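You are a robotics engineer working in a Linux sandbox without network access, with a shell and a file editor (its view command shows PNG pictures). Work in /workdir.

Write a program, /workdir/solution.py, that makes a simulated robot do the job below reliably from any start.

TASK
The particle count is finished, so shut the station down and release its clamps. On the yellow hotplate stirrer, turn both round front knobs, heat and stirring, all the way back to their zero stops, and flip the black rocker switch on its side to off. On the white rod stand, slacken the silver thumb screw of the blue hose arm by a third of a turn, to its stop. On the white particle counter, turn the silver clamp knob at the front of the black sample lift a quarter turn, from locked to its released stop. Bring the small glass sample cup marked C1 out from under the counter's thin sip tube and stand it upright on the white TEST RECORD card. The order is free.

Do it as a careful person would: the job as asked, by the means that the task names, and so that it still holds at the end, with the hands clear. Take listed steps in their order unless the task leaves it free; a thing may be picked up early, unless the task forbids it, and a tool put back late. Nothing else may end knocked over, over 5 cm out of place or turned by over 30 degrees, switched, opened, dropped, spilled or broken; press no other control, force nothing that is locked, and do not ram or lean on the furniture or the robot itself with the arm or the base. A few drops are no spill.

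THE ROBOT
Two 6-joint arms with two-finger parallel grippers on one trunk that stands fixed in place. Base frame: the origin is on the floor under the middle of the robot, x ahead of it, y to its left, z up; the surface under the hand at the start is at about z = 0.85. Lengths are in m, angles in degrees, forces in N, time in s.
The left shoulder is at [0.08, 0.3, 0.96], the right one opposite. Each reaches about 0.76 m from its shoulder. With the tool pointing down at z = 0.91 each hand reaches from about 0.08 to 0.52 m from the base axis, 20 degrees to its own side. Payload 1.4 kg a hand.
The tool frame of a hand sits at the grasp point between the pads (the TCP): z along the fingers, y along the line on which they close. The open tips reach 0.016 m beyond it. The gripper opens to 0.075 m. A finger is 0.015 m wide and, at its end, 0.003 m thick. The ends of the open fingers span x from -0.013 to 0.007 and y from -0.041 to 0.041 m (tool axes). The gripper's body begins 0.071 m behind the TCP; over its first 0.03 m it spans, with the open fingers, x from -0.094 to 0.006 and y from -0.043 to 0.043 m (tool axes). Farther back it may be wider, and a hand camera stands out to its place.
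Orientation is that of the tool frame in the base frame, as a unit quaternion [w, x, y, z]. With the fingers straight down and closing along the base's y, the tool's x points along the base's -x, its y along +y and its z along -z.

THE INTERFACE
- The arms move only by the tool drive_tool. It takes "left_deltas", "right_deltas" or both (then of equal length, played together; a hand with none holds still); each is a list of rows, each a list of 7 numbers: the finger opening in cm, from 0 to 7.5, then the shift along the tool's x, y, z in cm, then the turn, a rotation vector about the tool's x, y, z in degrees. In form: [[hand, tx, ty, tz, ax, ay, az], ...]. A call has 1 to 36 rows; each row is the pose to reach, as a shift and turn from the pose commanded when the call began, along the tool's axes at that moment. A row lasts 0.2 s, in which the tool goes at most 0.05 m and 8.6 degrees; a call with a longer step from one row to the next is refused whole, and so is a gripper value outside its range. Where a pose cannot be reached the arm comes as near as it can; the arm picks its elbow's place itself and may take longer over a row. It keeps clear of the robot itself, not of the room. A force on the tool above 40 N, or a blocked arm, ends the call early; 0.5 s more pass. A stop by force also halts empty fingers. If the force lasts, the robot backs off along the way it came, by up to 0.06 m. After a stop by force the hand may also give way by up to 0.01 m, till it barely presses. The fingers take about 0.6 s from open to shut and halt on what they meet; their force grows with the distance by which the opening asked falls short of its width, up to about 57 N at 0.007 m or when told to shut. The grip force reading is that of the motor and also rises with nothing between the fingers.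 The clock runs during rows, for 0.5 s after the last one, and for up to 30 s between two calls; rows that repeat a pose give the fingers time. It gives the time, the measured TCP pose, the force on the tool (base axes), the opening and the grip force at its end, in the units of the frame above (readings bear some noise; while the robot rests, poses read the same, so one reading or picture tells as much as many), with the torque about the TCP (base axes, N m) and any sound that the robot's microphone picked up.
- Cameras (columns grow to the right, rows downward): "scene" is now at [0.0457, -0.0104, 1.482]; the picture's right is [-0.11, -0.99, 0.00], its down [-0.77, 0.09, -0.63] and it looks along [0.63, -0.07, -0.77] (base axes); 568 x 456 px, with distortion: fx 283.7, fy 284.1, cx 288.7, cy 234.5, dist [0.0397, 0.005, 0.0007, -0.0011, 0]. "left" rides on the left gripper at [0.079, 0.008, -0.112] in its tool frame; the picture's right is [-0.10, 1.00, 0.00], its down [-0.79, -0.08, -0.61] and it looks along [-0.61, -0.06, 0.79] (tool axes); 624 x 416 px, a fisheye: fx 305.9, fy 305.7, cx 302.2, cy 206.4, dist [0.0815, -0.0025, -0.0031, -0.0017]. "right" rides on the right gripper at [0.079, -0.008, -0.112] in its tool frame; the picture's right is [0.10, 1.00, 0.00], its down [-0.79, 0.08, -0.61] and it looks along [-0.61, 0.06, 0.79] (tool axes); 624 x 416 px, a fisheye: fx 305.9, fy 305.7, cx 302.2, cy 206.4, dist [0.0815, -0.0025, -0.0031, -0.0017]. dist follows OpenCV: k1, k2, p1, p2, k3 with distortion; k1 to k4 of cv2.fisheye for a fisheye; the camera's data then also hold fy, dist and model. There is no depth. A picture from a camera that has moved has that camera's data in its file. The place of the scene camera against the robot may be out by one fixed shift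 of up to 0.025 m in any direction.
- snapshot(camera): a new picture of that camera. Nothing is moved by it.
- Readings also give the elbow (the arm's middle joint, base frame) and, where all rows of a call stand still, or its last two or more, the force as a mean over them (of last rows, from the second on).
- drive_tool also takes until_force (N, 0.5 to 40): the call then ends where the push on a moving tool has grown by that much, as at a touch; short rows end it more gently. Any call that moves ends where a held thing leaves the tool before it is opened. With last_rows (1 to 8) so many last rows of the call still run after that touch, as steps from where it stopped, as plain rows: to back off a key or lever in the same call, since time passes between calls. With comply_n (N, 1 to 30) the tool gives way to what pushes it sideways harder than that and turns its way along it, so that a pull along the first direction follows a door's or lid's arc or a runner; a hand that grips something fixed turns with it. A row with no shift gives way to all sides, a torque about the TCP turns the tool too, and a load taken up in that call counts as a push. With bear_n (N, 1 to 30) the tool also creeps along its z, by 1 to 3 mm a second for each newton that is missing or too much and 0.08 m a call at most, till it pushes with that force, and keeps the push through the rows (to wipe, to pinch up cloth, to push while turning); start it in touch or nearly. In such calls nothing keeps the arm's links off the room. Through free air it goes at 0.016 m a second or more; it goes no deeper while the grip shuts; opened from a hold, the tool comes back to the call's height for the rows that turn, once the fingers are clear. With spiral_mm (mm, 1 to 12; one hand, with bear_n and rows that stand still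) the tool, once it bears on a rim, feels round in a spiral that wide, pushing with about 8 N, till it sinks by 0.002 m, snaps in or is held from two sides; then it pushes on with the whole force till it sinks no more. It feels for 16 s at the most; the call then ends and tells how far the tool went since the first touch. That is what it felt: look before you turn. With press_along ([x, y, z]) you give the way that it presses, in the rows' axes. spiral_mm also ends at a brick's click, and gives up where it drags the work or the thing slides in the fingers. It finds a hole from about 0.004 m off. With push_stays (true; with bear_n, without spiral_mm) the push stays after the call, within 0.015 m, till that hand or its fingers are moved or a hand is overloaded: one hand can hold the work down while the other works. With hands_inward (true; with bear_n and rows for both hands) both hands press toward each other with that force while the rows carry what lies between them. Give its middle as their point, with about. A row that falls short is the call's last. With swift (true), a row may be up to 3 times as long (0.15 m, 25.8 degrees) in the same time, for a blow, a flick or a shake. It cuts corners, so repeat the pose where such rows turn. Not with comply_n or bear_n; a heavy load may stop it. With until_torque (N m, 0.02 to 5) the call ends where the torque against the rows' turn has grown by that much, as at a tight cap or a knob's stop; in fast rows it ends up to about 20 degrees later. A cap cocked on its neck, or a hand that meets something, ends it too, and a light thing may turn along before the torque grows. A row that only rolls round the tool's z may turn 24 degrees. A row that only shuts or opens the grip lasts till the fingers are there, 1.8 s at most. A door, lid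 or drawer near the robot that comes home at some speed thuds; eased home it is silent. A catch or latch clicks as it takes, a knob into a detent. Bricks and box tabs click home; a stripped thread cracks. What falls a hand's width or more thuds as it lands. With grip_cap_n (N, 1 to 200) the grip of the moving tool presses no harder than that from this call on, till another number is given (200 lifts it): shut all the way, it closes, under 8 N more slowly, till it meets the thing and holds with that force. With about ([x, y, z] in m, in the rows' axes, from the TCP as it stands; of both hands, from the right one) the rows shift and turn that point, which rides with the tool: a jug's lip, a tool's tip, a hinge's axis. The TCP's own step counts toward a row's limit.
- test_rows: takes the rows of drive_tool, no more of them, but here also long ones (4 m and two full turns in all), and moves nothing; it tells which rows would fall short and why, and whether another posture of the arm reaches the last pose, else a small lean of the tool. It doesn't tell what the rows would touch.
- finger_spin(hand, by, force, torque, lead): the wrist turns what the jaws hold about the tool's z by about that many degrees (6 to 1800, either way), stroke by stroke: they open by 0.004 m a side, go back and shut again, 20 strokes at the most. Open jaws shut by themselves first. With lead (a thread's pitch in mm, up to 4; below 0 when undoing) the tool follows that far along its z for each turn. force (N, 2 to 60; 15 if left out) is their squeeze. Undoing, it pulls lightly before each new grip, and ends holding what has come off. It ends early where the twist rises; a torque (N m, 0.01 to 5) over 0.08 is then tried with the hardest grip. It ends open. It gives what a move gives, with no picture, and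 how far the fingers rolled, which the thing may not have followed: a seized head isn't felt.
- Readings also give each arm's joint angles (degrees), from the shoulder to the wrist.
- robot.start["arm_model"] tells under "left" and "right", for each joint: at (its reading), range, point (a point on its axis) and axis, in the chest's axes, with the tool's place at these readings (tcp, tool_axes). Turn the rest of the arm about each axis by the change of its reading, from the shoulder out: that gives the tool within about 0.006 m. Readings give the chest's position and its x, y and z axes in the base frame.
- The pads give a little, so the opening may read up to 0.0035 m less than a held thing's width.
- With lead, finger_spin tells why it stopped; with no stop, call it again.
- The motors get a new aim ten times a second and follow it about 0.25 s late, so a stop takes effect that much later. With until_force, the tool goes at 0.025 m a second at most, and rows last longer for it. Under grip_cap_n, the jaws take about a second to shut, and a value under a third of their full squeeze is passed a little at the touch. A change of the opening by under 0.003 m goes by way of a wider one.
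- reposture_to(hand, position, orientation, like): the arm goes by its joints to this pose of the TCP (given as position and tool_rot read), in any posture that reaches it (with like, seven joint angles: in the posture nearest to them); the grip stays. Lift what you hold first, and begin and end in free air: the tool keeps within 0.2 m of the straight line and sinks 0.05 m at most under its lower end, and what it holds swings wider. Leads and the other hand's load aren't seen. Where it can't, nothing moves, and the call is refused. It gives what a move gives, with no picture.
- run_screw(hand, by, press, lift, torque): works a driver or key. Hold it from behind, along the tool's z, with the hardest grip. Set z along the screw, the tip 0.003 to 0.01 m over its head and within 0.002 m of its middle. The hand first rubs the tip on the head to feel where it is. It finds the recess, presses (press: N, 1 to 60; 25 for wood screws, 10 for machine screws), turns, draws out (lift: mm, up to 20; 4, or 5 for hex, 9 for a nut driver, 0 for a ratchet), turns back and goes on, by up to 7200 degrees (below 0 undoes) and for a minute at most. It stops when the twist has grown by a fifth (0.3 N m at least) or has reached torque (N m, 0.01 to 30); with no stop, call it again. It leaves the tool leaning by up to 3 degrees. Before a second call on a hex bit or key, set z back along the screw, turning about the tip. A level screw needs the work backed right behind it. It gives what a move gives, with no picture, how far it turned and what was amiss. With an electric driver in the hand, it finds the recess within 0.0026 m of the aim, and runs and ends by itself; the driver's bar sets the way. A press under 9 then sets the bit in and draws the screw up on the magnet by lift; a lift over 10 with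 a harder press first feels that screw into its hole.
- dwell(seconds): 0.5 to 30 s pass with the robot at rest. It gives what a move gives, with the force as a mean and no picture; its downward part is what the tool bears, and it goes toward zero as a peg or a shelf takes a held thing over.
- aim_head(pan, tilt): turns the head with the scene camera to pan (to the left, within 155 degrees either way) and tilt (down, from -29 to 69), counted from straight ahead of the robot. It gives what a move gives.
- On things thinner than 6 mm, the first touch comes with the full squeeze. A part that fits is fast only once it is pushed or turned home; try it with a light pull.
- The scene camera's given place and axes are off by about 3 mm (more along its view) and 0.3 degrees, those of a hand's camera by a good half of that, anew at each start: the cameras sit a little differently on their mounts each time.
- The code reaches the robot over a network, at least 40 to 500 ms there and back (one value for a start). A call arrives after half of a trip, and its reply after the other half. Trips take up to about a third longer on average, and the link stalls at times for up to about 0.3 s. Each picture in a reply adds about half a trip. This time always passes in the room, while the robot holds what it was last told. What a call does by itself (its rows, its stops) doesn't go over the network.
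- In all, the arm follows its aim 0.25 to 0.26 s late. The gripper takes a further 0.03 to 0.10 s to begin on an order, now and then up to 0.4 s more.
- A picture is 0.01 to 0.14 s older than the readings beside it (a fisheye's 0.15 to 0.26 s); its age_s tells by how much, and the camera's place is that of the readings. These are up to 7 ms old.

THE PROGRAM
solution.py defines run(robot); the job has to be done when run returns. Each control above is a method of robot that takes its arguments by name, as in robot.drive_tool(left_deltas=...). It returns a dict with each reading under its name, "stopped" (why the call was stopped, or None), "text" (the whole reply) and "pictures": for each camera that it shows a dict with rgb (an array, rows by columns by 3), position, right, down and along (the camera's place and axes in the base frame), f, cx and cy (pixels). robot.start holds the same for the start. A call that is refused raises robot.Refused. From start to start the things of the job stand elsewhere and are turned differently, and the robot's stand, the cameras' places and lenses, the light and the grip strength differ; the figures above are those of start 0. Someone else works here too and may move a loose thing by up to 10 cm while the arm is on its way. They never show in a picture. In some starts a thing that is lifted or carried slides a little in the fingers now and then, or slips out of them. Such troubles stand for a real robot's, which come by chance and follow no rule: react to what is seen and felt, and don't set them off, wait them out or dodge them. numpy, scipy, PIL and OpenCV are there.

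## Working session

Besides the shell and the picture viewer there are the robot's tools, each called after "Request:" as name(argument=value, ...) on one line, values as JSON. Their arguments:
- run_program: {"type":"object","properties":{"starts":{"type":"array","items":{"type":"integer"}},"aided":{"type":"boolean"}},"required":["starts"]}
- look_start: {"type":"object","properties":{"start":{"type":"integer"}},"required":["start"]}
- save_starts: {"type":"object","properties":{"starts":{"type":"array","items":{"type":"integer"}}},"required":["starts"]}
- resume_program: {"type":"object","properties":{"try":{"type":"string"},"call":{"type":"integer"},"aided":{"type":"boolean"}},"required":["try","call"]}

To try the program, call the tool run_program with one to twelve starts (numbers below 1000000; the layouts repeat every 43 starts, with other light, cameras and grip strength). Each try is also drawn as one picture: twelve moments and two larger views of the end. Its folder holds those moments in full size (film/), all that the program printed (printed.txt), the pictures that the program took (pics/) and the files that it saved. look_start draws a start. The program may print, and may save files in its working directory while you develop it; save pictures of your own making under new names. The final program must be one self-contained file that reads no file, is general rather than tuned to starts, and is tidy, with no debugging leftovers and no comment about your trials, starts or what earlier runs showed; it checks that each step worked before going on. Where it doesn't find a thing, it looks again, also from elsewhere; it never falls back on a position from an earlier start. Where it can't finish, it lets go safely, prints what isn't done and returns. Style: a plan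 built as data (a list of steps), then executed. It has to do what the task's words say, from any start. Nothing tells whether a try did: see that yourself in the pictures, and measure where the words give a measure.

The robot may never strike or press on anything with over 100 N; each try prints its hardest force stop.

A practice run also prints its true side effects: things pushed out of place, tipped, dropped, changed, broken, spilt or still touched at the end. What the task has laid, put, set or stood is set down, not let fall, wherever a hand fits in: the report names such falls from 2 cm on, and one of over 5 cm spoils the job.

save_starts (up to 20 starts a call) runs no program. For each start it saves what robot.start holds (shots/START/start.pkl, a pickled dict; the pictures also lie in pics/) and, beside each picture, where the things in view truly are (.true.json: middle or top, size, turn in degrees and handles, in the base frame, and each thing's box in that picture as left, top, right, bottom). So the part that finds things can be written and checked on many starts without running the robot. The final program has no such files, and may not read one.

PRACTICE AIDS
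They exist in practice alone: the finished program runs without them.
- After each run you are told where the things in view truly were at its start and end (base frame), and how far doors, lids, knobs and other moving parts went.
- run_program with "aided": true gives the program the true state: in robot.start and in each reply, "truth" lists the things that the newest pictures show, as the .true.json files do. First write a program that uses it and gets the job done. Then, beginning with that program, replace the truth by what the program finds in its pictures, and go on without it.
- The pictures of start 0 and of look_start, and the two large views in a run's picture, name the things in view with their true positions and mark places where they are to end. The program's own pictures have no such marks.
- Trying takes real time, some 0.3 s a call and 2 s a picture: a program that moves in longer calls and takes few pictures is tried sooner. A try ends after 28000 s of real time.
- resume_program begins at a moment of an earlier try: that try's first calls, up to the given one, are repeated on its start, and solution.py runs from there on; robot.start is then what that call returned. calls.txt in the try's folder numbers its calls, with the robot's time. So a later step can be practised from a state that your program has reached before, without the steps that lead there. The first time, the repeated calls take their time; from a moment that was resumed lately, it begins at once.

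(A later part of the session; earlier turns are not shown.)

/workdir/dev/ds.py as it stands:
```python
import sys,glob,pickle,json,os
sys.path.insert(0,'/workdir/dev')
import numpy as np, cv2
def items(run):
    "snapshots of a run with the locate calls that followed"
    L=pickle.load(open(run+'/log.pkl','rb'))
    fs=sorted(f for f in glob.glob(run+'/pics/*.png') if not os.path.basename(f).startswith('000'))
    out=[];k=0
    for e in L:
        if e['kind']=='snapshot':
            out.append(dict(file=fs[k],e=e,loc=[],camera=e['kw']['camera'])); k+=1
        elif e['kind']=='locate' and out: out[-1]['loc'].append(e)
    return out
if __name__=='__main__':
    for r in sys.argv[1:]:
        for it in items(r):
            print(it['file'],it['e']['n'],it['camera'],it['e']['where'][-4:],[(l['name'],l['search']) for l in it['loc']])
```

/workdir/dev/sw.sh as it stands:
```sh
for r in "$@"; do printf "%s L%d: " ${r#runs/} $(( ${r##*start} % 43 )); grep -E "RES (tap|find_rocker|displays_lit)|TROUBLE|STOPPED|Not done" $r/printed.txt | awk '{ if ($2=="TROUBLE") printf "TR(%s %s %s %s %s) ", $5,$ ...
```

Request:
run_program(starts=[3011,3054,3097,388,2151,44,431,3015,3044,2191], aided=true)

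```text
start 3011: the program ran to its end; ended at 202 s after 147 calls; force stops 0; side effects: none; picture: runs/041_start3011/film.png
truly, at the start (base frame, m): heat knob middle [0.558, -0.499, 0.901], turned to 120.0 degrees (shut 0.0, open 270.0); stirring knob middle [0.501, -0.561, 0.901], turned to 135.0 degrees (shut 0.0, open 270.0); arm thumb screw middle [0.493, -0.717, 1.152], turned to 0.0 degrees (shut 0.0, open 120.0); lift clamp knob middle [0.141, -0.91, 0.902], turned to 0.0 degrees (shut 0.0, open 90.0); sample cup middle [0.209, -0.864, 0.892], turned -146.0 degrees; test record card middle [0.216, -0.66, 0.851], turned -62.0 degrees; sample lift middle [0.199, -0.909, 0.884], slid to -0.0 (shut 0.0, open 0.035); tube stand middle [0.535, -0.815, 1.21], turned -135.0 degrees; control key middle [0.015, -0.993, 0.873], slid to -0.0 (shut 0.0, open 0.003); shift key middle [0.024, -1.012, 0.874], slid to -0.0 (shut 0.0, open 0.003); caps lock key middle [0.042, -1.02, 0.876], slid to -0.0 (shut 0.0, open 0.003); tab key middle [0.059, -1.03, 0.878], slid to -0.0 (shut 0.0, open 0.003); function key middle [0.002, -1.01, 0.873], slid to -0.0 (shut 0.0, open 0.003); grave key middle [0.076, -1.038, 0.88], slid to -0.0 (shut 0.0, open 0.003); system key middle [-0.01, -1.025, 0.873], slid to -0.0 (shut 0.0, open 0.003); letter a key middle [0.026, -1.041, 0.876], slid to -0.0 (shut 0.0, open 0.003)
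truly, at the end (base frame, m): heat knob middle [0.558, -0.499, 0.901], turned to 120.0 degrees (shut 0.0, open 270.0); stirring knob middle [0.501, -0.561, 0.901], turned to 135.0 degrees (shut 0.0, open 270.0); arm thumb screw middle [0.493, -0.717, 1.152], turned to 0.0 degrees (shut 0.0, open 120.0); lift clamp knob middle [0.141, -0.91, 0.902], turned to 0.0 degrees (shut 0.0, open 90.0); sample cup middle [0.209, -0.864, 0.892], turned -146.0 degrees; test record card middle [0.216, -0.66, 0.851], turned -62.0 degrees; big beaker middle [0.666, -0.643, 1.03], turned -83.0 degrees; hotplate stirrer middle [0.64, -0.631, 0.9], turned -132.0 degrees; blue hose arm middle [0.538, -0.715, 1.165], turned to 0.0 degrees (shut 0.0, open 110.0); boss sleeve middle [0.498, -0.75, 1.155], slid to -0.0 (shut -0.25, open 0.3); tube stand middle [0.535, -0.815, 1.21], turned -135.0 degrees; carboy cap middle [0.583, -0.428, 0.657], turned -135.0 degrees; carboy cap middle [0.75, -0.622, 0.657], turned -51.0 degrees
truly, parts that move: heat knob turns from 0 (shut) to 270 (open) degrees: 120 at the start, 120 to 120 on the way, 120 at the end; stirring knob turns from 0 (shut) to 270 (open) degrees: 135 at the start, 135 to 135 on the way, 135 at the end; arm thumb screw turns from 0 (shut) to 120 (open) degrees: 0 at the start, 0 to 0 on the way, 0 at the end; lift clamp knob turns from 0 (shut) to 90 (open) degrees: 0 at the start, 0 to 0 on the way, 0 at the end; sample lift slides from 0 (shut) to 35 (open) mm: -0 at the start, -0 to -0 on the way, -0 at the end; control key slides from 0 (shut) to 3 (open) mm: -0 at the start, -0 to -0 on the way, -0 at the end; shift key slides from 0 (shut) to 3 (open) mm: -0 at the start, -0 to -0 on the way, -0 at the end; caps lock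 key slides from 0 (shut) to 3 (open) mm: -0 at the start, -0 to -0 on the way, -0 at the end

start 3054: the program ran to its end; ended at 22 s after 11 calls; force stops 0; side effects: none; picture: runs/041_start3054/film.png
truly, at the start (base frame, m): heat knob middle [0.558, -0.499, 0.901], turned to 120.0 degrees (shut 0.0, open 270.0); stirring knob middle [0.501, -0.561, 0.901], turned to 135.0 degrees (shut 0.0, open 270.0); arm thumb screw middle [0.493, -0.717, 1.152], turned to 0.0 degrees (shut 0.0, open 120.0); lift clamp knob middle [0.141, -0.91, 0.902], turned to 0.0 degrees (shut 0.0, open 90.0); sample cup middle [0.209, -0.864, 0.892], turned -146.0 degrees; test record card middle [0.216, -0.66, 0.851], turned -62.0 degrees; sample lift middle [0.199, -0.909, 0.884], slid to -0.0 (shut 0.0, open 0.035); tube stand middle [0.535, -0.815, 1.21], turned -135.0 degrees; control key middle [0.015, -0.993, 0.873], slid to -0.0 (shut 0.0, open 0.003); shift key middle [0.024, -1.012, 0.874], slid to -0.0 (shut 0.0, open 0.003); caps lock key middle [0.042, -1.02, 0.876], slid to -0.0 (shut 0.0, open 0.003); tab key middle [0.059, -1.03, 0.878], slid to -0.0 (shut 0.0, open 0.003); function key middle [0.002, -1.01, 0.873], slid to -0.0 (shut 0.0, open 0.003); grave key middle [0.076, -1.038, 0.88], slid to -0.0 (shut 0.0, open 0.003); system key middle [-0.01, -1.025, 0.873], slid to -0.0 (shut 0.0, open 0.003); letter z key middle [0.005, -1.037, 0.874], slid to -0.0 (shut 0.0, open 0.003)
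truly, at the end (base frame, m): heat knob middle [0.558, -0.499, 0.901], turned to 120.0 degrees (shut 0.0, open 270.0); stirring knob middle [0.501, -0.561, 0.901], turned to 135.0 degrees (shut 0.0, open 270.0); arm thumb screw middle [0.493, -0.717, 1.152], turned to 0.0 degrees (shut 0.0, open 120.0); lift clamp knob middle [0.141, -0.91, 0.902], turned to 0.0 degrees (shut 0.0, open 90.0); sample cup middle [0.209, -0.864, 0.892], turned -146.0 degrees; test record card middle [0.216, -0.66, 0.851], turned -62.0 degrees; big beaker middle [0.666, -0.643, 1.03], turned -83.0 degrees; hotplate stirrer middle [0.64, -0.631, 0.9], turned -132.0 degrees; blue hose arm middle [0.538, -0.715, 1.165], turned to 0.0 degrees (shut 0.0, open 110.0); boss sleeve middle [0.498, -0.75, 1.155], slid to -0.0 (shut -0.25, open 0.3); tube stand middle [0.535, -0.815, 1.21], turned -135.0 degrees; carboy cap middle [0.583, -0.428, 0.657], turned -135.0 degrees; carboy cap middle [0.75, -0.622, 0.657], turned -51.0 degrees
truly, parts that move: heat knob turns from 0 (shut) to 270 (open) degrees: 120 at the start, 120 to 120 on the way, 120 at the end; stirring knob turns from 0 (shut) to 270 (open) degrees: 135 at the start, 135 to 135 on the way, 135 at the end; arm thumb screw turns from 0 (shut) to 120 (open) degrees: 0 at the start, 0 to 0 on the way, 0 at the end; lift clamp knob turns from 0 (shut) to 90 (open) degrees: 0 at the start, 0 to 0 on the way, 0 at the end; sample lift slides from 0 (shut) to 35 (open) mm: -0 at the start, -0 to -0 on the way, -0 at the end; control key slides from 0 (shut) to 3 (open) mm: -0 at the start, -0 to -0 on the way, -0 at the end; shift key slides from 0 (shut) to 3 (open) mm: -0 at the start, -0 to -0 on the way, -0 at the end; caps lock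 key slides from 0 (shut) to 3 (open) mm: -0 at the start, -0 to -0 on the way, -0 at the end

start 3097: the program ran to its end; ended at 159 s after 112 calls; force stops 0; side effects: none; picture: runs/041_start3097/film.png
truly, at the start (base frame, m): heat knob middle [0.558, -0.499, 0.901], turned to 120.0 degrees (shut 0.0, open 270.0); stirring knob middle [0.501, -0.561, 0.901], turned to 135.0 degrees (shut 0.0, open 270.0); arm thumb screw middle [0.493, -0.717, 1.152], turned to 0.0 degrees (shut 0.0, open 120.0); lift clamp knob middle [0.141, -0.91, 0.902], turned to 0.0 degrees (shut 0.0, open 90.0); sample cup middle [0.209, -0.864, 0.892], turned -146.0 degrees; test record card middle [0.216, -0.66, 0.851], turned -62.0 degrees; sample lift middle [0.199, -0.909, 0.884], slid to -0.0 (shut 0.0, open 0.035); tube stand middle [0.535, -0.815, 1.21], turned -135.0 degrees; control key middle [0.015, -0.993, 0.873], slid to -0.0 (shut 0.0, open 0.003); shift key middle [0.024, -1.012, 0.874], slid to -0.0 (shut 0.0, open 0.003); caps lock key middle [0.042, -1.02, 0.876], slid to -0.0 (shut 0.0, open 0.003); tab key middle [0.059, -1.03, 0.878], slid to -0.0 (shut 0.0, open 0.003); function key middle [0.002, -1.01, 0.873], slid to -0.0 (shut 0.0, open 0.003); grave key middle [0.076, -1.038, 0.88], slid to -0.0 (shut 0.0, open 0.003); one key middle [0.065, -1.053, 0.88], slid to -0.0 (shut 0.0, open 0.003); system key middle [-0.01, -1.025, 0.873], slid to -0.0 (shut 0.0, open 0.003)
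truly, at the end (base frame, m): heat knob middle [0.558, -0.499, 0.901], turned to 120.0 degrees (shut 0.0, open 270.0); stirring knob middle [0.501, -0.561, 0.901], turned to 135.0 degrees (shut 0.0, open 270.0); arm thumb screw middle [0.493, -0.717, 1.152], turned to 0.0 degrees (shut 0.0, open 120.0); lift clamp knob middle [0.141, -0.91, 0.902], turned to 0.0 degrees (shut 0.0, open 90.0); sample cup middle [0.209, -0.864, 0.892], turned -146.0 degrees; test record card middle [0.216, -0.66, 0.851], turned -62.0 degrees; big beaker middle [0.666, -0.644, 1.03], turned -83.0 degrees; hotplate stirrer middle [0.64, -0.632, 0.9], turned -133.0 degrees; blue hose arm middle [0.538, -0.715, 1.165], turned to 0.0 degrees (shut 0.0, open 110.0); boss sleeve middle [0.498, -0.75, 1.155], slid to -0.0 (shut -0.25, open 0.3); tube stand middle [0.535, -0.815, 1.21], turned -135.0 degrees; carboy cap middle [0.583, -0.428, 0.657], turned -135.0 degrees; carboy cap middle [0.75, -0.622, 0.657], turned -51.0 degrees
truly, parts that move: heat knob turns from 0 (shut) to 270 (open) degrees: 120 at the start, 120 to 120 on the way, 120 at the end; stirring knob turns from 0 (shut) to 270 (open) degrees: 135 at the start, 135 to 135 on the way, 135 at the end; arm thumb screw turns from 0 (shut) to 120 (open) degrees: 0 at the start, 0 to 0 on the way, 0 at the end; lift clamp knob turns from 0 (shut) to 90 (open) degrees: 0 at the start, 0 to 0 on the way, 0 at the end; sample lift slides from 0 (shut) to 35 (open) mm: -0 at the start, -0 to -0 on the way, -0 at the end; control key slides from 0 (shut) to 3 (open) mm: -0 at the start, -0 to -0 on the way, -0 at the end; shift key slides from 0 (shut) to 3 (open) mm: -0 at the start, -0 to -0 on the way, -0 at the end; caps lock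 key slides from 0 (shut) to 3 (open) mm: -0 at the start, -0 to -0 on the way, -0 at the end

start 388: the program ran to its end; ended at 179 s after 132 calls; force stops 0; side effects: none; picture: runs/041_start388/film.png
truly, at the start (base frame, m): heat knob middle [0.558, -0.499, 0.901], turned to 120.0 degrees (shut 0.0, open 270.0); stirring knob middle [0.501, -0.561, 0.901], turned to 135.0 degrees (shut 0.0, open 270.0); arm thumb screw middle [0.493, -0.717, 1.152], turned to 0.0 degrees (shut 0.0, open 120.0); lift clamp knob middle [0.141, -0.91, 0.902], turned to 0.0 degrees (shut 0.0, open 90.0); sample cup middle [0.209, -0.864, 0.892], turned -146.0 degrees; test record card middle [0.216, -0.66, 0.851], turned -62.0 degrees; sample lift middle [0.199, -0.909, 0.884], slid to -0.0 (shut 0.0, open 0.035); tube stand middle [0.535, -0.815, 1.21], turned -135.0 degrees; shift key middle [0.024, -1.012, 0.874], slid to -0.0 (shut 0.0, open 0.003); caps lock key middle [0.042, -1.02, 0.876], slid to -0.0 (shut 0.0, open 0.003); tote lid middle [0.332, -0.863, 0.539], turned -135.0 degrees
truly, at the end (base frame, m): heat knob middle [0.558, -0.499, 0.901], turned to 120.0 degrees (shut 0.0, open 270.0); stirring knob middle [0.501, -0.561, 0.901], turned to 135.0 degrees (shut 0.0, open 270.0); arm thumb screw middle [0.493, -0.717, 1.152], turned to 0.0 degrees (shut 0.0, open 120.0); lift clamp knob middle [0.141, -0.91, 0.902], turned to 0.0 degrees (shut 0.0, open 90.0); sample cup middle [0.209, -0.864, 0.892], turned -146.0 degrees; test record card middle [0.216, -0.66, 0.851], turned -62.0 degrees; big beaker middle [0.666, -0.643, 1.03], turned -83.0 degrees; hotplate stirrer middle [0.64, -0.632, 0.9], turned -133.0 degrees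; blue hose arm middle [0.538, -0.715, 1.165], turned to 0.0 degrees (shut 0.0, open 110.0); boss sleeve middle [0.498, -0.75, 1.155], slid to -0.0 (shut -0.25, open 0.3); tube stand middle [0.535, -0.815, 1.21], turned -135.0 degrees; carboy cap middle [0.583, -0.428, 0.657], turned -135.0 degrees; carboy cap middle [0.75, -0.622, 0.657], turned -51.0 degrees
truly, parts that move: heat knob turns from 0 (shut) to 270 (open) degrees: 120 at the start, 120 to 120 on the way, 120 at the end; stirring knob turns from 0 (shut) to 270 (open) degrees: 135 at the start, 135 to 135 on the way, 135 at the end; arm thumb screw turns from 0 (shut) to 120 (open) degrees: 0 at the start, 0 to 0 on the way, 0 at the end; lift clamp knob turns from 0 (shut) to 90 (open) degrees: 0 at the start, 0 to 0 on the way, 0 at the end; sample lift slides from 0 (shut) to 35 (open) mm: -0 at the start, -0 to -0 on the way, -0 at the end; shift key slides from 0 (shut) to 3 (open) mm: -0 at the start, -0 to -0 on the way, -0 at the end; caps lock key slides from 0 (shut) to 3 (open) mm: -0 at the start, -0 to -0 on the way, -0 at the end; blue hose arm turns from 0 (shut) to 110 (open) degrees: 0 at the start, 0 to 0 on the way, 0 at the end

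start 2151: the program ran to its end; ended at 187 s after 141 calls; force stops 0; side effects: none; picture: runs/041_start2151/film.png
truly, at the start (base frame, m): heat knob middle [0.558, -0.499, 0.901], turned to 120.0 degrees (shut 0.0, open 270.0); stirring knob middle [0.501, -0.561, 0.901], turned to 135.0 degrees (shut 0.0, open 270.0); stirrer power switch middle [0.697, -0.54, 0.902], turned to 13.0 degrees (shut -13.0, open 13.0); arm thumb screw middle [0.493, -0.717, 1.152], turned to 0.0 degrees (shut 0.0, open 120.0); lift clamp knob middle [0.141, -0.91, 0.902], turned to 0.0 degrees (shut 0.0, open 90.0); sample cup middle [0.209, -0.864, 0.892], turned -146.0 degrees; test record card middle [0.216, -0.66, 0.851], turned -62.0 degrees; sample lift middle [0.199, -0.909, 0.884], slid to -0.0 (shut 0.0, open 0.035); tube stand middle [0.535, -0.815, 1.21], turned -135.0 degrees; control key middle [0.015, -0.993, 0.873], slid to -0.0 (shut 0.0, open 0.003); shift key middle [0.024, -1.012, 0.874], slid to -0.0 (shut 0.0, open 0.003); caps lock key middle [0.042, -1.02, 0.876], slid to -0.0 (shut 0.0, open 0.003); tab key middle [0.059, -1.03, 0.878], slid to -0.0 (shut 0.0, open 0.003); function key middle [0.002, -1.01, 0.873], slid to -0.0 (shut 0.0, open 0.003); grave key middle [0.076, -1.038, 0.88], slid to -0.0 (shut 0.0, open 0.003); one key middle [0.065, -1.053, 0.88], slid to -0.0 (shut 0.0, open 0.003)
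truly, at the end (base frame, m): heat knob middle [0.558, -0.5, 0.901], turned to 120.0 degrees (shut 0.0, open 270.0); stirring knob middle [0.501, -0.561, 0.901], turned to 135.0 degrees (shut 0.0, open 270.0); stirrer power switch middle [0.698, -0.541, 0.902], turned to -8.5 degrees (shut -13.0, open 13.0); arm thumb screw middle [0.493, -0.717, 1.152], turned to 0.0 degrees (shut 0.0, open 120.0); lift clamp knob middle [0.141, -0.91, 0.902], turned to 0.0 degrees (shut 0.0, open 90.0); sample cup middle [0.209, -0.864, 0.892], turned -146.0 degrees; test record card middle [0.216, -0.66, 0.851], turned -62.0 degrees; big beaker middle [0.666, -0.644, 1.03], turned -83.0 degrees; hotplate stirrer middle [0.64, -0.632, 0.9], turned -133.0 degrees; blue hose arm middle [0.538, -0.715, 1.165], turned to 0.0 degrees (shut 0.0, open 110.0); boss sleeve middle [0.498, -0.75, 1.155], slid to -0.0 (shut -0.25, open 0.3); tube stand middle [0.535, -0.815, 1.21], turned -135.0 degrees; carboy cap middle [0.583, -0.428, 0.657], turned -135.0 degrees; carboy cap middle [0.75, -0.622, 0.657], turned -51.0 degrees
truly, parts that move: heat knob turns from 0 (shut) to 270 (open) degrees: 120 at the start, 120 to 120 on the way, 120 at the end; stirring knob turns from 0 (shut) to 270 (open) degrees: 135 at the start, 135 to 135 on the way, 135 at the end; stirrer power switch turns from -13 (shut) to 13 (open) degrees: 13 at the start, -13 to 13 on the way, -8.5 at the end; arm thumb screw turns from 0 (shut) to 120 (open) degrees: 0 at the start, 0 to 0 on the way, 0 at the end; lift clamp knob turns from 0 (shut) to 90 (open) degrees: 0 at the start, 0 to 0 on the way, 0 at the end; sample lift slides from 0 (shut) to 35 (open) mm: -0 at the start, -0 to -0 on the way, -0 at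 the end; control key slides from 0 (shut) to 3 (open) mm: -0 at the start, -0 to -0 on the way, -0 at the end; shift key slides from 0 (shut) to 3 (open) mm: -0 at the start, -0 to -0 on the way, -0 at the end

start 44: the program ran to its end; ended at 25 s after 11 calls; force stops 0; side effects: none; picture: runs/041_start44/film.png
truly, at the start (base frame, m): heat knob middle [0.558, -0.499, 0.901], turned to 120.0 degrees (shut 0.0, open 270.0); stirring knob middle [0.501, -0.561, 0.901], turned to 135.0 degrees (shut 0.0, open 270.0); arm thumb screw middle [0.493, -0.717, 1.152], turned to 0.0 degrees (shut 0.0, open 120.0); lift clamp knob middle [0.141, -0.91, 0.902], turned to 0.0 degrees (shut 0.0, open 90.0); sample cup middle [0.209, -0.864, 0.892], turned -146.0 degrees; test record card middle [0.216, -0.66, 0.851], turned -62.0 degrees; sample lift middle [0.199, -0.909, 0.884], slid to -0.0 (shut 0.0, open 0.035); tube stand middle [0.535, -0.815, 1.21], turned -135.0 degrees; control key middle [0.015, -0.993, 0.873], slid to -0.0 (shut 0.0, open 0.003); shift key middle [0.024, -1.012, 0.874], slid to -0.0 (shut 0.0, open 0.003); caps lock key middle [0.042, -1.02, 0.876], slid to -0.0 (shut 0.0, open 0.003); tab key middle [0.059, -1.03, 0.878], slid to -0.0 (shut 0.0, open 0.003); function key middle [0.002, -1.01, 0.873], slid to -0.0 (shut 0.0, open 0.003); grave key middle [0.076, -1.038, 0.88], slid to -0.0 (shut 0.0, open 0.003); system key middle [-0.01, -1.025, 0.873], slid to -0.0 (shut 0.0, open 0.003); letter a key middle [0.026, -1.041, 0.876], slid to -0.0 (shut 0.0, open 0.003)
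truly, at the end (base frame, m): heat knob middle [0.558, -0.499, 0.901], turned to 120.0 degrees (shut 0.0, open 270.0); stirring knob middle [0.501, -0.561, 0.901], turned to 135.0 degrees (shut 0.0, open 270.0); arm thumb screw middle [0.493, -0.717, 1.152], turned to 0.0 degrees (shut 0.0, open 120.0); lift clamp knob middle [0.141, -0.91, 0.902], turned to 0.0 degrees (shut 0.0, open 90.0); sample cup middle [0.209, -0.864, 0.892], turned -146.0 degrees; test record card middle [0.216, -0.66, 0.851], turned -62.0 degrees; big beaker middle [0.666, -0.643, 1.03], turned -83.0 degrees; hotplate stirrer middle [0.64, -0.631, 0.9], turned -132.0 degrees; blue hose arm middle [0.538, -0.715, 1.165], turned to 0.0 degrees (shut 0.0, open 110.0); boss sleeve middle [0.498, -0.75, 1.155], slid to -0.0 (shut -0.25, open 0.3); tube stand middle [0.535, -0.815, 1.21], turned -135.0 degrees; carboy cap middle [0.583, -0.428, 0.657], turned -135.0 degrees; carboy cap middle [0.75, -0.622, 0.657], turned -51.0 degrees
truly, parts that move: heat knob turns from 0 (shut) to 270 (open) degrees: 120 at the start, 120 to 120 on the way, 120 at the end; stirring knob turns from 0 (shut) to 270 (open) degrees: 135 at the start, 135 to 135 on the way, 135 at the end; arm thumb screw turns from 0 (shut) to 120 (open) degrees: 0 at the start, 0 to 0 on the way, 0 at the end; lift clamp knob turns from 0 (shut) to 90 (open) degrees: 0 at the start, 0 to 0 on the way, 0 at the end; sample lift slides from 0 (shut) to 35 (open) mm: -0 at the start, -0 to -0 on the way, -0 at the end; control key slides from 0 (shut) to 3 (open) mm: -0 at the start, -0 to -0 on the way, -0 at the end; shift key slides from 0 (shut) to 3 (open) mm: -0 at the start, -0 to -0 on the way, -0 at the end; caps lock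 key slides from 0 (shut) to 3 (open) mm: -0 at the start, -0 to -0 on the way, -0 at the end

start 431: the program ran to its end; ended at 23 s after 11 calls; force stops 0; side effects: none; picture: runs/041_start431/film.png
truly, at the start (base frame, m): heat knob middle [0.558, -0.499, 0.901], turned to 120.0 degrees (shut 0.0, open 270.0); stirring knob middle [0.501, -0.561, 0.901], turned to 135.0 degrees (shut 0.0, open 270.0); stirrer power switch middle [0.697, -0.54, 0.902], turned to 13.0 degrees (shut -13.0, open 13.0); arm thumb screw middle [0.493, -0.717, 1.152], turned to 0.0 degrees (shut 0.0, open 120.0); lift clamp knob middle [0.141, -0.91, 0.902], turned to 0.0 degrees (shut 0.0, open 90.0); sample cup middle [0.209, -0.864, 0.892], turned -146.0 degrees; test record card middle [0.216, -0.66, 0.851], turned -62.0 degrees; sample lift middle [0.199, -0.909, 0.884], slid to -0.0 (shut 0.0, open 0.035); tube stand middle [0.535, -0.815, 1.21], turned -135.0 degrees; control key middle [0.015, -0.993, 0.873], slid to -0.0 (shut 0.0, open 0.003); shift key middle [0.024, -1.012, 0.874], slid to -0.0 (shut 0.0, open 0.003); caps lock key middle [0.042, -1.02, 0.876], slid to -0.0 (shut 0.0, open 0.003); tab key middle [0.059, -1.03, 0.878], slid to -0.0 (shut 0.0, open 0.003); tote lid middle [0.332, -0.863, 0.539], turned -135.0 degrees
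truly, at the end (base frame, m): heat knob middle [0.558, -0.499, 0.901], turned to 120.0 degrees (shut 0.0, open 270.0); stirring knob middle [0.501, -0.561, 0.901], turned to 135.0 degrees (shut 0.0, open 270.0); stirrer power switch middle [0.697, -0.54, 0.902], turned to 13.0 degrees (shut -13.0, open 13.0); arm thumb screw middle [0.493, -0.717, 1.152], turned to 0.0 degrees (shut 0.0, open 120.0); lift clamp knob middle [0.141, -0.91, 0.902], turned to 0.0 degrees (shut 0.0, open 90.0); sample cup middle [0.209, -0.864, 0.892], turned -146.0 degrees; test record card middle [0.216, -0.66, 0.851], turned -62.0 degrees; big beaker middle [0.666, -0.643, 1.03], turned -83.0 degrees; hotplate stirrer middle [0.64, -0.631, 0.9], turned -132.0 degrees; blue hose arm middle [0.538, -0.715, 1.165], turned to 0.0 degrees (shut 0.0, open 110.0); boss sleeve middle [0.498, -0.75, 1.155], slid to -0.0 (shut -0.25, open 0.3); tube stand middle [0.535, -0.815, 1.21], turned -135.0 degrees; carboy cap middle [0.583, -0.428, 0.657], turned -135.0 degrees; carboy cap middle [0.75, -0.622, 0.657], turned -51.0 degrees
truly, parts that move: heat knob turns from 0 (shut) to 270 (open) degrees: 120 at the start, 120 to 120 on the way, 120 at the end; stirring knob turns from 0 (shut) to 270 (open) degrees: 135 at the start, 135 to 135 on the way, 135 at the end; stirrer power switch turns from -13 (shut) to 13 (open) degrees: 13 at the start, 13 to 13 on the way, 13 at the end; arm thumb screw turns from 0 (shut) to 120 (open) degrees: 0 at the start, 0 to 0 on the way, 0 at the end; lift clamp knob turns from 0 (shut) to 90 (open) degrees: 0 at the start, 0 to 0 on the way, 0 at the end; sample lift slides from 0 (shut) to 35 (open) mm: -0 at the start, -0 to -0 on the way, -0 at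 the end; control key slides from 0 (shut) to 3 (open) mm: -0 at the start, -0 to -0 on the way, -0 at the end; shift key slides from 0 (shut) to 3 (open) mm: -0 at the start, -0 to -0 on the way, -0 at the end

start 3015: the program ran to its end; ended at 113 s after 68 calls; force stops 0; side effects: none; picture: runs/041_start3015/film.png
truly, at the start (base frame, m): heat knob middle [0.648, 0.241, 0.901], turned to 120.0 degrees (shut 0.0, open 270.0); stirring knob middle [0.651, 0.157, 0.901], turned to 135.0 degrees (shut 0.0, open 270.0); arm thumb screw middle [0.755, 0.042, 1.152], turned to 0.0 degrees (shut 0.0, open 120.0); lift clamp knob middle [0.643, -0.344, 0.902], turned to 0.0 degrees (shut 0.0, open 90.0); sample cup middle [0.662, -0.251, 0.892], turned -137.0 degrees; test record card middle [0.567, -0.137, 0.851], turned -174.0 degrees; sample lift middle [0.684, -0.302, 0.884], slid to -0.0 (shut 0.0, open 0.035); control key middle [0.613, -0.492, 0.873], slid to -0.0 (shut 0.0, open 0.003); function key middle [0.616, -0.513, 0.873], slid to -0.0 (shut 0.0, open 0.003); shift key middle [0.633, -0.499, 0.874], slid to -0.0 (shut 0.0, open 0.003); caps lock key middle [0.651, -0.491, 0.876], slid to -0.0 (shut 0.0, open 0.003); system key middle [0.618, -0.532, 0.873], slid to -0.0 (shut 0.0, open 0.003); tab key middle [0.67, -0.487, 0.878], slid to -0.0 (shut 0.0, open 0.003); letter z key middle [0.637, -0.529, 0.874], slid to -0.0 (shut 0.0, open 0.003); alt key middle [0.621, -0.55, 0.873], slid to -0.0 (shut 0.0, open 0.003); letter a key middle [0.654, -0.517, 0.876], slid to -0.0 (shut 0.0, open 0.003)
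truly, at the end (base frame, m): heat knob middle [0.648, 0.241, 0.901], turned to 120.0 degrees (shut 0.0, open 270.0); stirring knob middle [0.651, 0.157, 0.901], turned to 135.0 degrees (shut 0.0, open 270.0); arm thumb screw middle [0.755, 0.042, 1.152], turned to 0.0 degrees (shut 0.0, open 120.0); lift clamp knob middle [0.643, -0.344, 0.902], turned to 0.0 degrees (shut 0.0, open 90.0); sample cup middle [0.662, -0.251, 0.892], turned -137.0 degrees; test record card middle [0.567, -0.137, 0.851], turned -174.0 degrees; big beaker middle [0.826, 0.216, 1.03], turned -38.0 degrees; hotplate stirrer middle [0.799, 0.206, 0.9], turned -88.0 degrees; blue hose arm middle [0.786, 0.075, 1.165], turned to 0.0 degrees (shut 0.0, open 110.0); boss sleeve middle [0.782, 0.022, 1.155], slid to -0.0 (shut -0.25, open 0.3); tube stand middle [0.855, 0.002, 1.21], turned -90.0 degrees; control key middle [0.613, -0.492, 0.873], slid to -0.0 (shut 0.0, open 0.003); function key middle [0.616, -0.513, 0.873], slid to -0.0 (shut 0.0, open 0.003); system key middle [0.618, -0.532, 0.873], slid to -0.0 (shut 0.0, open 0.003); shift key middle [0.633, -0.499, 0.874], slid to -0.0 (shut 0.0, open 0.003); alt key middle [0.621, -0.55, 0.873], slid to -0.0 (shut 0.0, open 0.003)
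truly, parts that move: heat knob turns from 0 (shut) to 270 (open) degrees: 120 at the start, 120 to 120 on the way, 120 at the end; stirring knob turns from 0 (shut) to 270 (open) degrees: 135 at the start, 135 to 135 on the way, 135 at the end; arm thumb screw turns from 0 (shut) to 120 (open) degrees: 0 at the start, 0 to 0 on the way, 0 at the end; lift clamp knob turns from 0 (shut) to 90 (open) degrees: 0 at the start, 0 to 0 on the way, 0 at the end; sample lift slides from 0 (shut) to 35 (open) mm: -0 at the start, -0 to -0 on the way, -0 at the end; control key slides from 0 (shut) to 3 (open) mm: -0 at the start, -0 to -0 on the way, -0 at the end; function key slides from 0 (shut) to 3 (open) mm: -0 at the start, -0 to -0 on the way, -0 at the end; shift key slides from 0 (shut) to 3 (open) mm: -0 at the start, -0 to -0 on the way, -0 at the end

start 3044: the program ran to its end; ended at 91 s after 56 calls; force stops 0; side effects: none; picture: runs/041_start3044/film.png
truly, at the start (base frame, m): heat knob middle [0.648, 0.041, 0.901], turned to 120.0 degrees (shut 0.0, open 270.0); stirring knob middle [0.651, -0.043, 0.901], turned to 135.0 degrees (shut 0.0, open 270.0); stirrer power switch middle [0.775, 0.111, 0.902], turned to 13.0 degrees (shut -13.0, open 13.0); arm thumb screw middle [0.755, -0.158, 1.152], turned to 0.0 degrees (shut 0.0, open 120.0); lift clamp knob middle [0.643, -0.544, 0.902], turned to 0.0 degrees (shut 0.0, open 90.0); sample cup middle [0.677, -0.475, 0.892], turned 110.0 degrees; test record card middle [0.558, -0.2, 0.851], turned -175.0 degrees; sample lift middle [0.684, -0.502, 0.884], slid to -0.0 (shut 0.0, open 0.035); control key middle [0.613, -0.692, 0.873], slid to -0.0 (shut 0.0, open 0.003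)
truly, at the end (base frame, m): heat knob middle [0.648, 0.041, 0.901], turned to 120.0 degrees (shut 0.0, open 270.0); stirring knob middle [0.651, -0.043, 0.901], turned to 135.0 degrees (shut 0.0, open 270.0); stirrer power switch middle [0.776, 0.111, 0.902], turned to -13.0 degrees (shut -13.0, open 13.0); arm thumb screw middle [0.755, -0.158, 1.152], turned to 0.0 degrees (shut 0.0, open 120.0); lift clamp knob middle [0.643, -0.544, 0.902], turned to 0.0 degrees (shut 0.0, open 90.0); sample cup middle [0.677, -0.475, 0.892], turned 110.0 degrees; test record card middle [0.558, -0.2, 0.851], turned -175.0 degrees; big beaker middle [0.826, 0.016, 1.03], turned -38.0 degrees; hotplate stirrer middle [0.799, 0.006, 0.9], turned -87.0 degrees; blue hose arm middle [0.786, -0.125, 1.165], turned to 0.0 degrees (shut 0.0, open 110.0); carboy cap middle [0.615, 0.11, 0.657], turned -90.0 degrees; tube stand middle [0.855, -0.198, 1.21], turned -90.0 degrees
truly, parts that move: heat knob turns from 0 (shut) to 270 (open) degrees: 120 at the start, 120 to 120 on the way, 120 at the end; stirring knob turns from 0 (shut) to 270 (open) degrees: 135 at the start, 135 to 135 on the way, 135 at the end; stirrer power switch turns from -13 (shut) to 13 (open) degrees: 13 at the start, -13 to 13 on the way, -13 at the end; arm thumb screw turns from 0 (shut) to 120 (open) degrees: 0 at the start, 0 to 0 on the way, 0 at the end; lift clamp knob turns from 0 (shut) to 90 (open) degrees: 0 at the start, 0 to 0 on the way, 0 at the end; sample lift slides from 0 (shut) to 35 (open) mm: -0 at the start, -0 to -0 on the way, -0 at the end; control key slides from 0 (shut) to 3 (open) mm: -0 at the start, -0 to -0 on the way, -0 at the end; blue hose arm turns from 0 (shut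) to 110 (open) degrees: 0 at the start, 0 to 0 on the way, 0 at the end

start 2191: the program ran to its end; ended at 152 s after 90 calls; force stops 0; side effects: none; picture: runs/041_start2191/film.png
truly, at the start (base frame, m): heat knob middle [0.598, 0.191, 0.901], turned to 120.0 degrees (shut 0.0, open 270.0); stirring knob middle [0.601, 0.107, 0.901], turned to 135.0 degrees (shut 0.0, open 270.0); arm thumb screw middle [0.705, -0.008, 1.152], turned to 0.0 degrees (shut 0.0, open 120.0); lift clamp knob middle [0.593, -0.394, 0.902], turned to 0.0 degrees (shut 0.0, open 90.0); sample cup middle [0.619, -0.282, 0.892], turned 95.0 degrees; test record card middle [0.53, -0.148, 0.851], turned 26.0 degrees; sample lift middle [0.634, -0.352, 0.884], slid to -0.0 (shut 0.0, open 0.035); control key middle [0.563, -0.542, 0.873], slid to -0.0 (shut 0.0, open 0.003); shift key middle [0.583, -0.549, 0.874], slid to -0.0 (shut 0.0, open 0.003); function key middle [0.566, -0.563, 0.873], slid to -0.0 (shut 0.0, open 0.003); caps lock key middle [0.601, -0.541, 0.876], slid to -0.0 (shut 0.0, open 0.003); tab key middle [0.62, -0.537, 0.878], slid to -0.0 (shut 0.0, open 0.003); system key middle [0.568, -0.582, 0.873], slid to -0.0 (shut 0.0, open 0.003); grave key middle [0.638, -0.53, 0.88], slid to -0.0 (shut 0.0, open 0.003); letter z key middle [0.587, -0.579, 0.874], slid to -0.0 (shut 0.0, open 0.003); letter a key middle [0.604, -0.567, 0.876], slid to -0.0 (shut 0.0, open 0.003)
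truly, at the end (base frame, m): heat knob middle [0.598, 0.191, 0.901], turned to 120.0 degrees (shut 0.0, open 270.0); stirring knob middle [0.601, 0.107, 0.901], turned to 135.0 degrees (shut 0.0, open 270.0); arm thumb screw middle [0.705, -0.008, 1.152], turned to 0.0 degrees (shut 0.0, open 120.0); lift clamp knob middle [0.593, -0.394, 0.902], turned to 0.0 degrees (shut 0.0, open 90.0); sample cup middle [0.619, -0.282, 0.892], turned 95.0 degrees; test record card middle [0.53, -0.148, 0.851], turned 26.0 degrees; big beaker middle [0.776, 0.166, 1.03], turned -38.0 degrees; hotplate stirrer middle [0.749, 0.156, 0.9], turned -87.0 degrees; blue hose arm middle [0.736, 0.025, 1.165], turned to 0.0 degrees (shut 0.0, open 110.0); boss sleeve middle [0.732, -0.028, 1.155], slid to -0.0 (shut -0.25, open 0.3); tube stand middle [0.805, -0.048, 1.21], turned -90.0 degrees; control key middle [0.563, -0.542, 0.873], slid to -0.0 (shut 0.0, open 0.003); function key middle [0.566, -0.563, 0.873], slid to -0.0 (shut 0.0, open 0.003); shift key middle [0.583, -0.549, 0.874], slid to -0.0 (shut 0.0, open 0.003); system key middle [0.568, -0.582, 0.873], slid to -0.0 (shut 0.0, open 0.003); caps lock key middle [0.601, -0.541, 0.876], slid to -0.0 (shut 0.0, open 0.003)
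truly, parts that move: heat knob turns from 0 (shut) to 270 (open) degrees: 120 at the start, 120 to 120 on the way, 120 at the end; stirring knob turns from 0 (shut) to 270 (open) degrees: 135 at the start, 135 to 135 on the way, 135 at the end; arm thumb screw turns from 0 (shut) to 120 (open) degrees: 0 at the start, 0 to 0 on the way, 0 at the end; lift clamp knob turns from 0 (shut) to 90 (open) degrees: 0 at the start, 0 to 0 on the way, 0 at the end; sample lift slides from 0 (shut) to 35 (open) mm: -0 at the start, -0 to -0 on the way, -0 at the end; control key slides from 0 (shut) to 3 (open) mm: -0 at the start, -0 to -0 on the way, -0 at the end; shift key slides from 0 (shut) to 3 (open) mm: -0 at the start, -0 to -0 on the way, -0 at the end; function key slides from 0 (shut) to 3 (open) mm: -0 at the start, -0 to -0 on the way, -0 at the end
```

```bash
cd /workdir; bash dev/sw.sh runs/041_*; grep -v "^ *$" runs/041_start44/printed.txt | cut -c1-170 | head -20
```

```text
041_start2151 L1: { 7(13.0) [-1.2 8.2] } T(13.0) { 7(13.0) [1. 7.8] } { 7(13.0) [1.5 7.2] } F(13.0) T(12.6) { 7(12.6) [0.8 7.2] } { 7(12.6) [1.2 8. ] } T(10.4) { 7(10.4) [0.2 7.5] } { 5(10.4) [0.8 7.2] } F(x) F(x) { -11(x) [0.8 8.2] } { -11(x) [-1.8 7.5] } T(-8.5) { -9(-8.5) [0.8 7.2] } lit=False 

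041_start2191 L41: { 7(13.0) [-7.2 1.8] } T(13.0) { 7(13.0) [-6.2 2.3] } { 9(13.0) [-6.8 1.5] } T(12.8) { 7(12.8) [-6. 1.8] } { 7(12.8) [-5.8 2.3] } T(11.8) { 7(11.8) [-6.5 2. ] } { 7(11.8) [-6. 1.8] } T(x) { -11(x) [-6.2 2. ] } { -11(x) [-6.5 1.8] } F(x) T(x) { -11(x) [-6.5 2. ] } lit=False 

041_start3011 L1: { 9(13.0) [-1.5 6.8] } F(13.0) F(12.9) { 7(12.9) [2. 5.8] } { 7(12.9) [0. 6.2] } T(13.0) { 7(13.0) [1. 6.5] } { 7(13.0) [1. 5.5] } F(11.6) F(12.1) { 7(12.1) [0.8 6.2] } { 7(12.1) [0.2 5.5] } F(13.0) T(11.6) { 7(11.6) [0.8 6.5] } { 7(11.6) [1.2 6. ] } T(-10.2) { -9(-10.2) [0.5 5.8] } { -11(-10.2) [-0.5 5.8] } T(-9.2) { -9(-9.2) [1.2 6.8] } lit=False 

041_start3015 L5: { 5(13.0) [2.5 1.5] } F(13.0) T(9.5) { 3(9.5) [3.5 2.5] } { 3(9.5) [1.5 2.8] } F(x) T(x) { -7(x) [2.3 2.5] } { -11(x) [3. 3.] } T(x) { -11(x) [3.3 2.5] } lit=False 

041_start3044 L34: { 5(13.0) [ 4. -1.5] } T(3.0) { 1(3.0) [3.5 0.5] } { 1(3.0) [3.8 0.2] } T(x) { -19(x) [3.5 0.2] } { -19(x) [ 3.8 -0.2] } T(x) { -19(x) [3.8 0.2] } lit=False 

041_start3054 L1: TR(is out of reach @) TR(is out of reach @) TR(is out of reach @) TR(is out of reach @) TR(is out of reach @) TR(is out of reach @) Not done: switch the hotplate off (the switch is out of reach) 

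041_start3097 L1: { 7(13.0) [3.5 3.5] } T(13.0) { 5(13.0) [8.8 4.8] } { 7(13.0) [8.2 4.8] } T(13.0) { 7(13.0) [7.2 3.8] } { 7(13.0) [9.5 4. ] } T(13.0) { 7(13.0) [8. 3.5] } { 5(13.0) [8.2 3.8] } F(-12.6) T(-10.9) { -11(-10.9) [8.8 4. ] } { -9(-10.9) [5.5 4.8] } T(-9.5) { -11(-9.5) [7.5 3.8] } lit=False 

041_start388 L1: { 7(13.0) [-0.5 6.2] } T(13.0) { 7(13.0) [2.5 5.5] } { 7(13.0) [1.8 5.2] } F(12.6) T(13.0) { 7(13.0) [1.8 6.2] } { 7(13.0) [1.8 5. ] } F(12.5) F(11.8) { 7(11.8) [1.5 6. ] } { 7(11.8) [2. 5.2] } T(-9.9) { -11(-9.9) [2.5 6.2] } { -11(-9.9) [2. 5.5] } T(-9.4) { -9(-9.4) [1.8 5. ] } lit=False 

041_start431 L1: TR(is out of reach @) TR(is out of reach @) TR(is out of reach @) TR(is out of reach @) TR(is out of reach @) TR(is out of reach @) Not done: switch the hotplate off (the switch is out of reach) 

041_start44 L1: TR(is out of reach @) TR(is out of reach @) TR(is out of reach @) TR(is out of reach @) TR(is out of reach @) TR(is out of reach @) Not done: switch the hotplate off (the switch is out of reach) 

  1    1.6 l survey>glide                             lag [-2.6 -0.7  0. ] rot [0.  0.2 0.1] el 79 op 75.0 F [-0.5, 0.4, -1.5] z 0.9650
  2    3.3 r survey>glide                             lag [-1.3  0.2 -0.7] rot [-0.2  0.2 -0. ] el 82 op 75.1 F [1.8, -0.8, -0.8] z 0.9643
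  3    6.4 l survey>overviews>park>travel             lag [ 2.4 -0.2  0.8] rot [-0.1 -0.3 -0.2] el 128 op 75.0 F [0.7, -2.0, 2.0] z 1.0513
  4    9.7 r survey>overviews>park>travel             lag [0.  0.2 0.7] rot [-0.3 -0.4 -0.5] el 128 op 75.1 F [0.7, -1.4, 2.0] z 1.0512
  6   FIT scene hotplate ok 0.50  90 m2 1.1 step [ -1.6 -12.7   9.7  -0.1  -0.1   1.2] n 17 1.6s
  6   FIT scene hotplate ok 0.49  90 m2 0.4 step [ 1.5 -1.3  8.1 -0.  -0.1  0.4] n 1 0.3s
  6   FIT scene stand BAD 0.22  35 m2 0.2 step [ 0.2 -6.5  1.   0.  -0.  -1. ] n 17 0.7s
  6   FIT scene stand BAD 0.22  27 m2 0.7 step [  1.1 -12.3   1.1  -0.    0.   -1. ] n 17 0.9s
  6   FIT scene stand ok 0.59 113 m2 0.6 step [ 9.8 -4.1  1.6 -0.1  0.1 -0.2] n 17 0.3s
  6   FIT scene stand ok 0.61 117 m2 0.2 step [ 1.4 -3.5 -0.3  0.   0.1  2.2] n 1 0.2s
  6   FIT scene counter ok 0.51 131 m2 1.0 step [  0.5 -11.8  -2.7   0.1   0.1   0.3] n 17 0.3s
  6   FIT scene counter ok 0.52 136 m2 0.6 step [-0.2 -3.7 -4.   0.2 -0.   1.9] n 1 0.2s
  6   RES plan_press right [ 0.92 -0.29 -0.26] 0.0s
  7   20.2 r ess_switch>prepared>inspect>go_to>travel lag [-2.3  1.  -2.1] rot [-0.1  0.5  0.1] el 46 op 75.1 F [-3.4, 1.1, -0.7] z 1.0033
  9   FIT right hotplate ok 0.55 107 m2 2.2 step [ 6.8  7.7 -6.7  1.2  2.3  0.3] n 1 1.3s
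  9   TROUBLE the switch is out of reach @ switch_off>press_switch>prepared>plan_press
  9   TROUBLE the switch is out of reach @ switch_off>press_switch>prepared>plan_press
  9   TROUBLE the switch is out of reach @ switch_off>press_switch>prepared>plan_press
  9   TROUBLE the switch is out of reach @ switch_off>press_switch>prepared>plan_press
  9   TROUBLE the switch is out of reach @ switch_off>press_switch>prepared>plan_press
```

```bash
cd /workdir; grep -h "ARM right" runs/041_start{44,431,3054,3097,388,2151,3011}/printed.txt; cat dev/t23.py | head -30; cat dev/v.py | head -40
```

```text
ARM right [-5.4  0.  -0.6 -0.  -0.  -0.  -0.1 -0.2 -0.1 -2.   0.3  0.3]
ARM right [-4.6  1.2 -0.4 -0.1 -0.1  0.   0.1 -0.3 -0.1 -1.9  0.2 -0.4]
ARM right [-8.6  0.9 -0.3 -0.  -0.1 -0.  -0.  -0.5 -0.2 -1.6  0.1 -0.1]
ARM right [-7.3  2.3 -0.4 -0.1 -0.1  0.   0.1 -0.3 -0.1 -1.7  0.5  0.7]
ARM right [-5.2  1.4 -0.3 -0.  -0.   0.1  0.1 -0.2 -0.2 -2.1 -0.3 -1.6]
ARM right [-4.9 -0.3 -0.3  0.  -0.1 -0.  -0.  -0.2 -0.3 -2.7 -0.3 -1.6]
ARM right [-5.5  0.9  0.2  0.  -0.1  0.   0.  -0.2 -0.3 -1.9  0.1 -0.7]
from t18 import *
import vis_mod, inspect
src=inspect.getsource(find_rocker).replace("return (tilt, offset, sight) if score > LEAST_ROCKER_SCORE else (np.nan, 0 * X, X)","return tilt,offset,score"); exec(src)
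D=data_set(); t0=time.time()
R=[find_rocker(P,pose) for _,P,pose,_ in D]; print((time.time()-t0)/len(D))
s=np.array([r[2] for r in R]); t=np.array([d[3] for d in D]); a=np.array([r[0] for r in R])
print('score',np.percentile(s,[0,5,50,100]),'off',np.unique(a[t<-12],return_counts=True),'on',np.unique(a[t>11],return_counts=True))
for sh in ((0,0,-0.032),(0,0.035,0),(0,-0.035,0.01)):
    print('without rocker',sh,np.percentile([find_rocker(P,pose@shift(*sh))[2] for _,P,pose,_ in D[::3]],[0,50,90,100]))
import sys,os,time,types,json,pickle,glob
sys.path.insert(0,'/workdir/dev')
src=''.join(open('/workdir/src/'+f).read() for f in sorted(os.listdir('/workdir/src')) if f[0] in 'abcd' and f.endswith('.py'))
open('/tmp/vis_mod.py','w').write(src); sys.path.insert(0,'/tmp')
from vis_mod import *
from ds import items
np.set_printoptions(precision=4,suppress=True,linewidth=190)
class H:
    def __init__(s,r,side):
        w,x,y,z=r[side+'_tool_rot']; s.pose=shift(r[side+'_position'])@turn(Rotation.from_quat([x,y,z,w]).as_rotvec(degrees=True)); s.opening=r[side+'_opening']; s.side=side
def data(f):
    p=json.load(open(f[:-4]+'.json')); p['rgb']=cv2.imread(f)[...,::-1].copy(); return p
def pic(it):
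    h=H(it['e']['reading'],it['camera']) if it['camera']!='scene' else None
    P=Picture(it['camera'],data(it['file']))
    if h: P.ride_on(h.pose,Arm(h.side).joints(h.pose),h.opening)
    P.hand=h; P.file=it['file']; return P
def find(run,name):
    return [it for it in items('runs/'+run) if name in it['file']][0]
def draw(P,edges,pose,k=2,box=None,label='',gamma=0.8,mask=True,size=None):
    px,left,off,st,w=P.match(edges,pose,2.0) if edges is not None else (np.zeros((0,2)),)*5
    if box is None: box=(0,0,*P.size)
    elif isinstance(box,(int,float)):
        c=P.project(carry(pose,[P.pivot]))[0]; box=(int(c[0]-box),int(c[1]-box),int(c[0]+box),int(c[1]+box))
    u0,v0,u1,v1=box
    if size: k=size/(u1-u0)
    M=np.array([[k,0,-k*u0+(k-1)/2],[0,k,-k*v0+(k-1)/2]],float)
    im=(255*(P.rgb[...,::-1]/255.)**gamma).astype(np.uint8)
    if mask:
        b=cv2.morphologyEx(P.free,cv2.MORPH_GRADIENT,np.ones((2,2),np.uint8))>0; im[b]=(255,0,255)
    im=cv2.warpAffine(im,M,(int(round((u1-u0)*k)),int(round((v1-v0)*k))),flags=cv2.INTER_CUBIC)
    for p,o,s,ww in zip(px,off,st,w):
        if ww>0:
            good=s*np.exp(-.5*o*o)>0.4
            cv2.circle(im,tuple(int(a) for a in np.round((M[:,:2]@p+M[:,2])*4)),5 if k>1.2 else 3,(0,200,0) if good else (0,0,255),-1,cv2.LINE_AA,2)
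    cv2.putText(im,label,(3,12),0,0.42,(255,255,255),3); cv2.putText(im,label,(3,12),0,0.42,(200,0,0),1)
    return im
def tile(ims,cols,out='view/a.png'):
    h=max(i.shape[0] for i in ims);w=max(i.shape[1] for i in ims); rows=(len(ims)+cols-1)//cols
    M=np.zeros((rows*h,cols*w,3),np.uint8)
```

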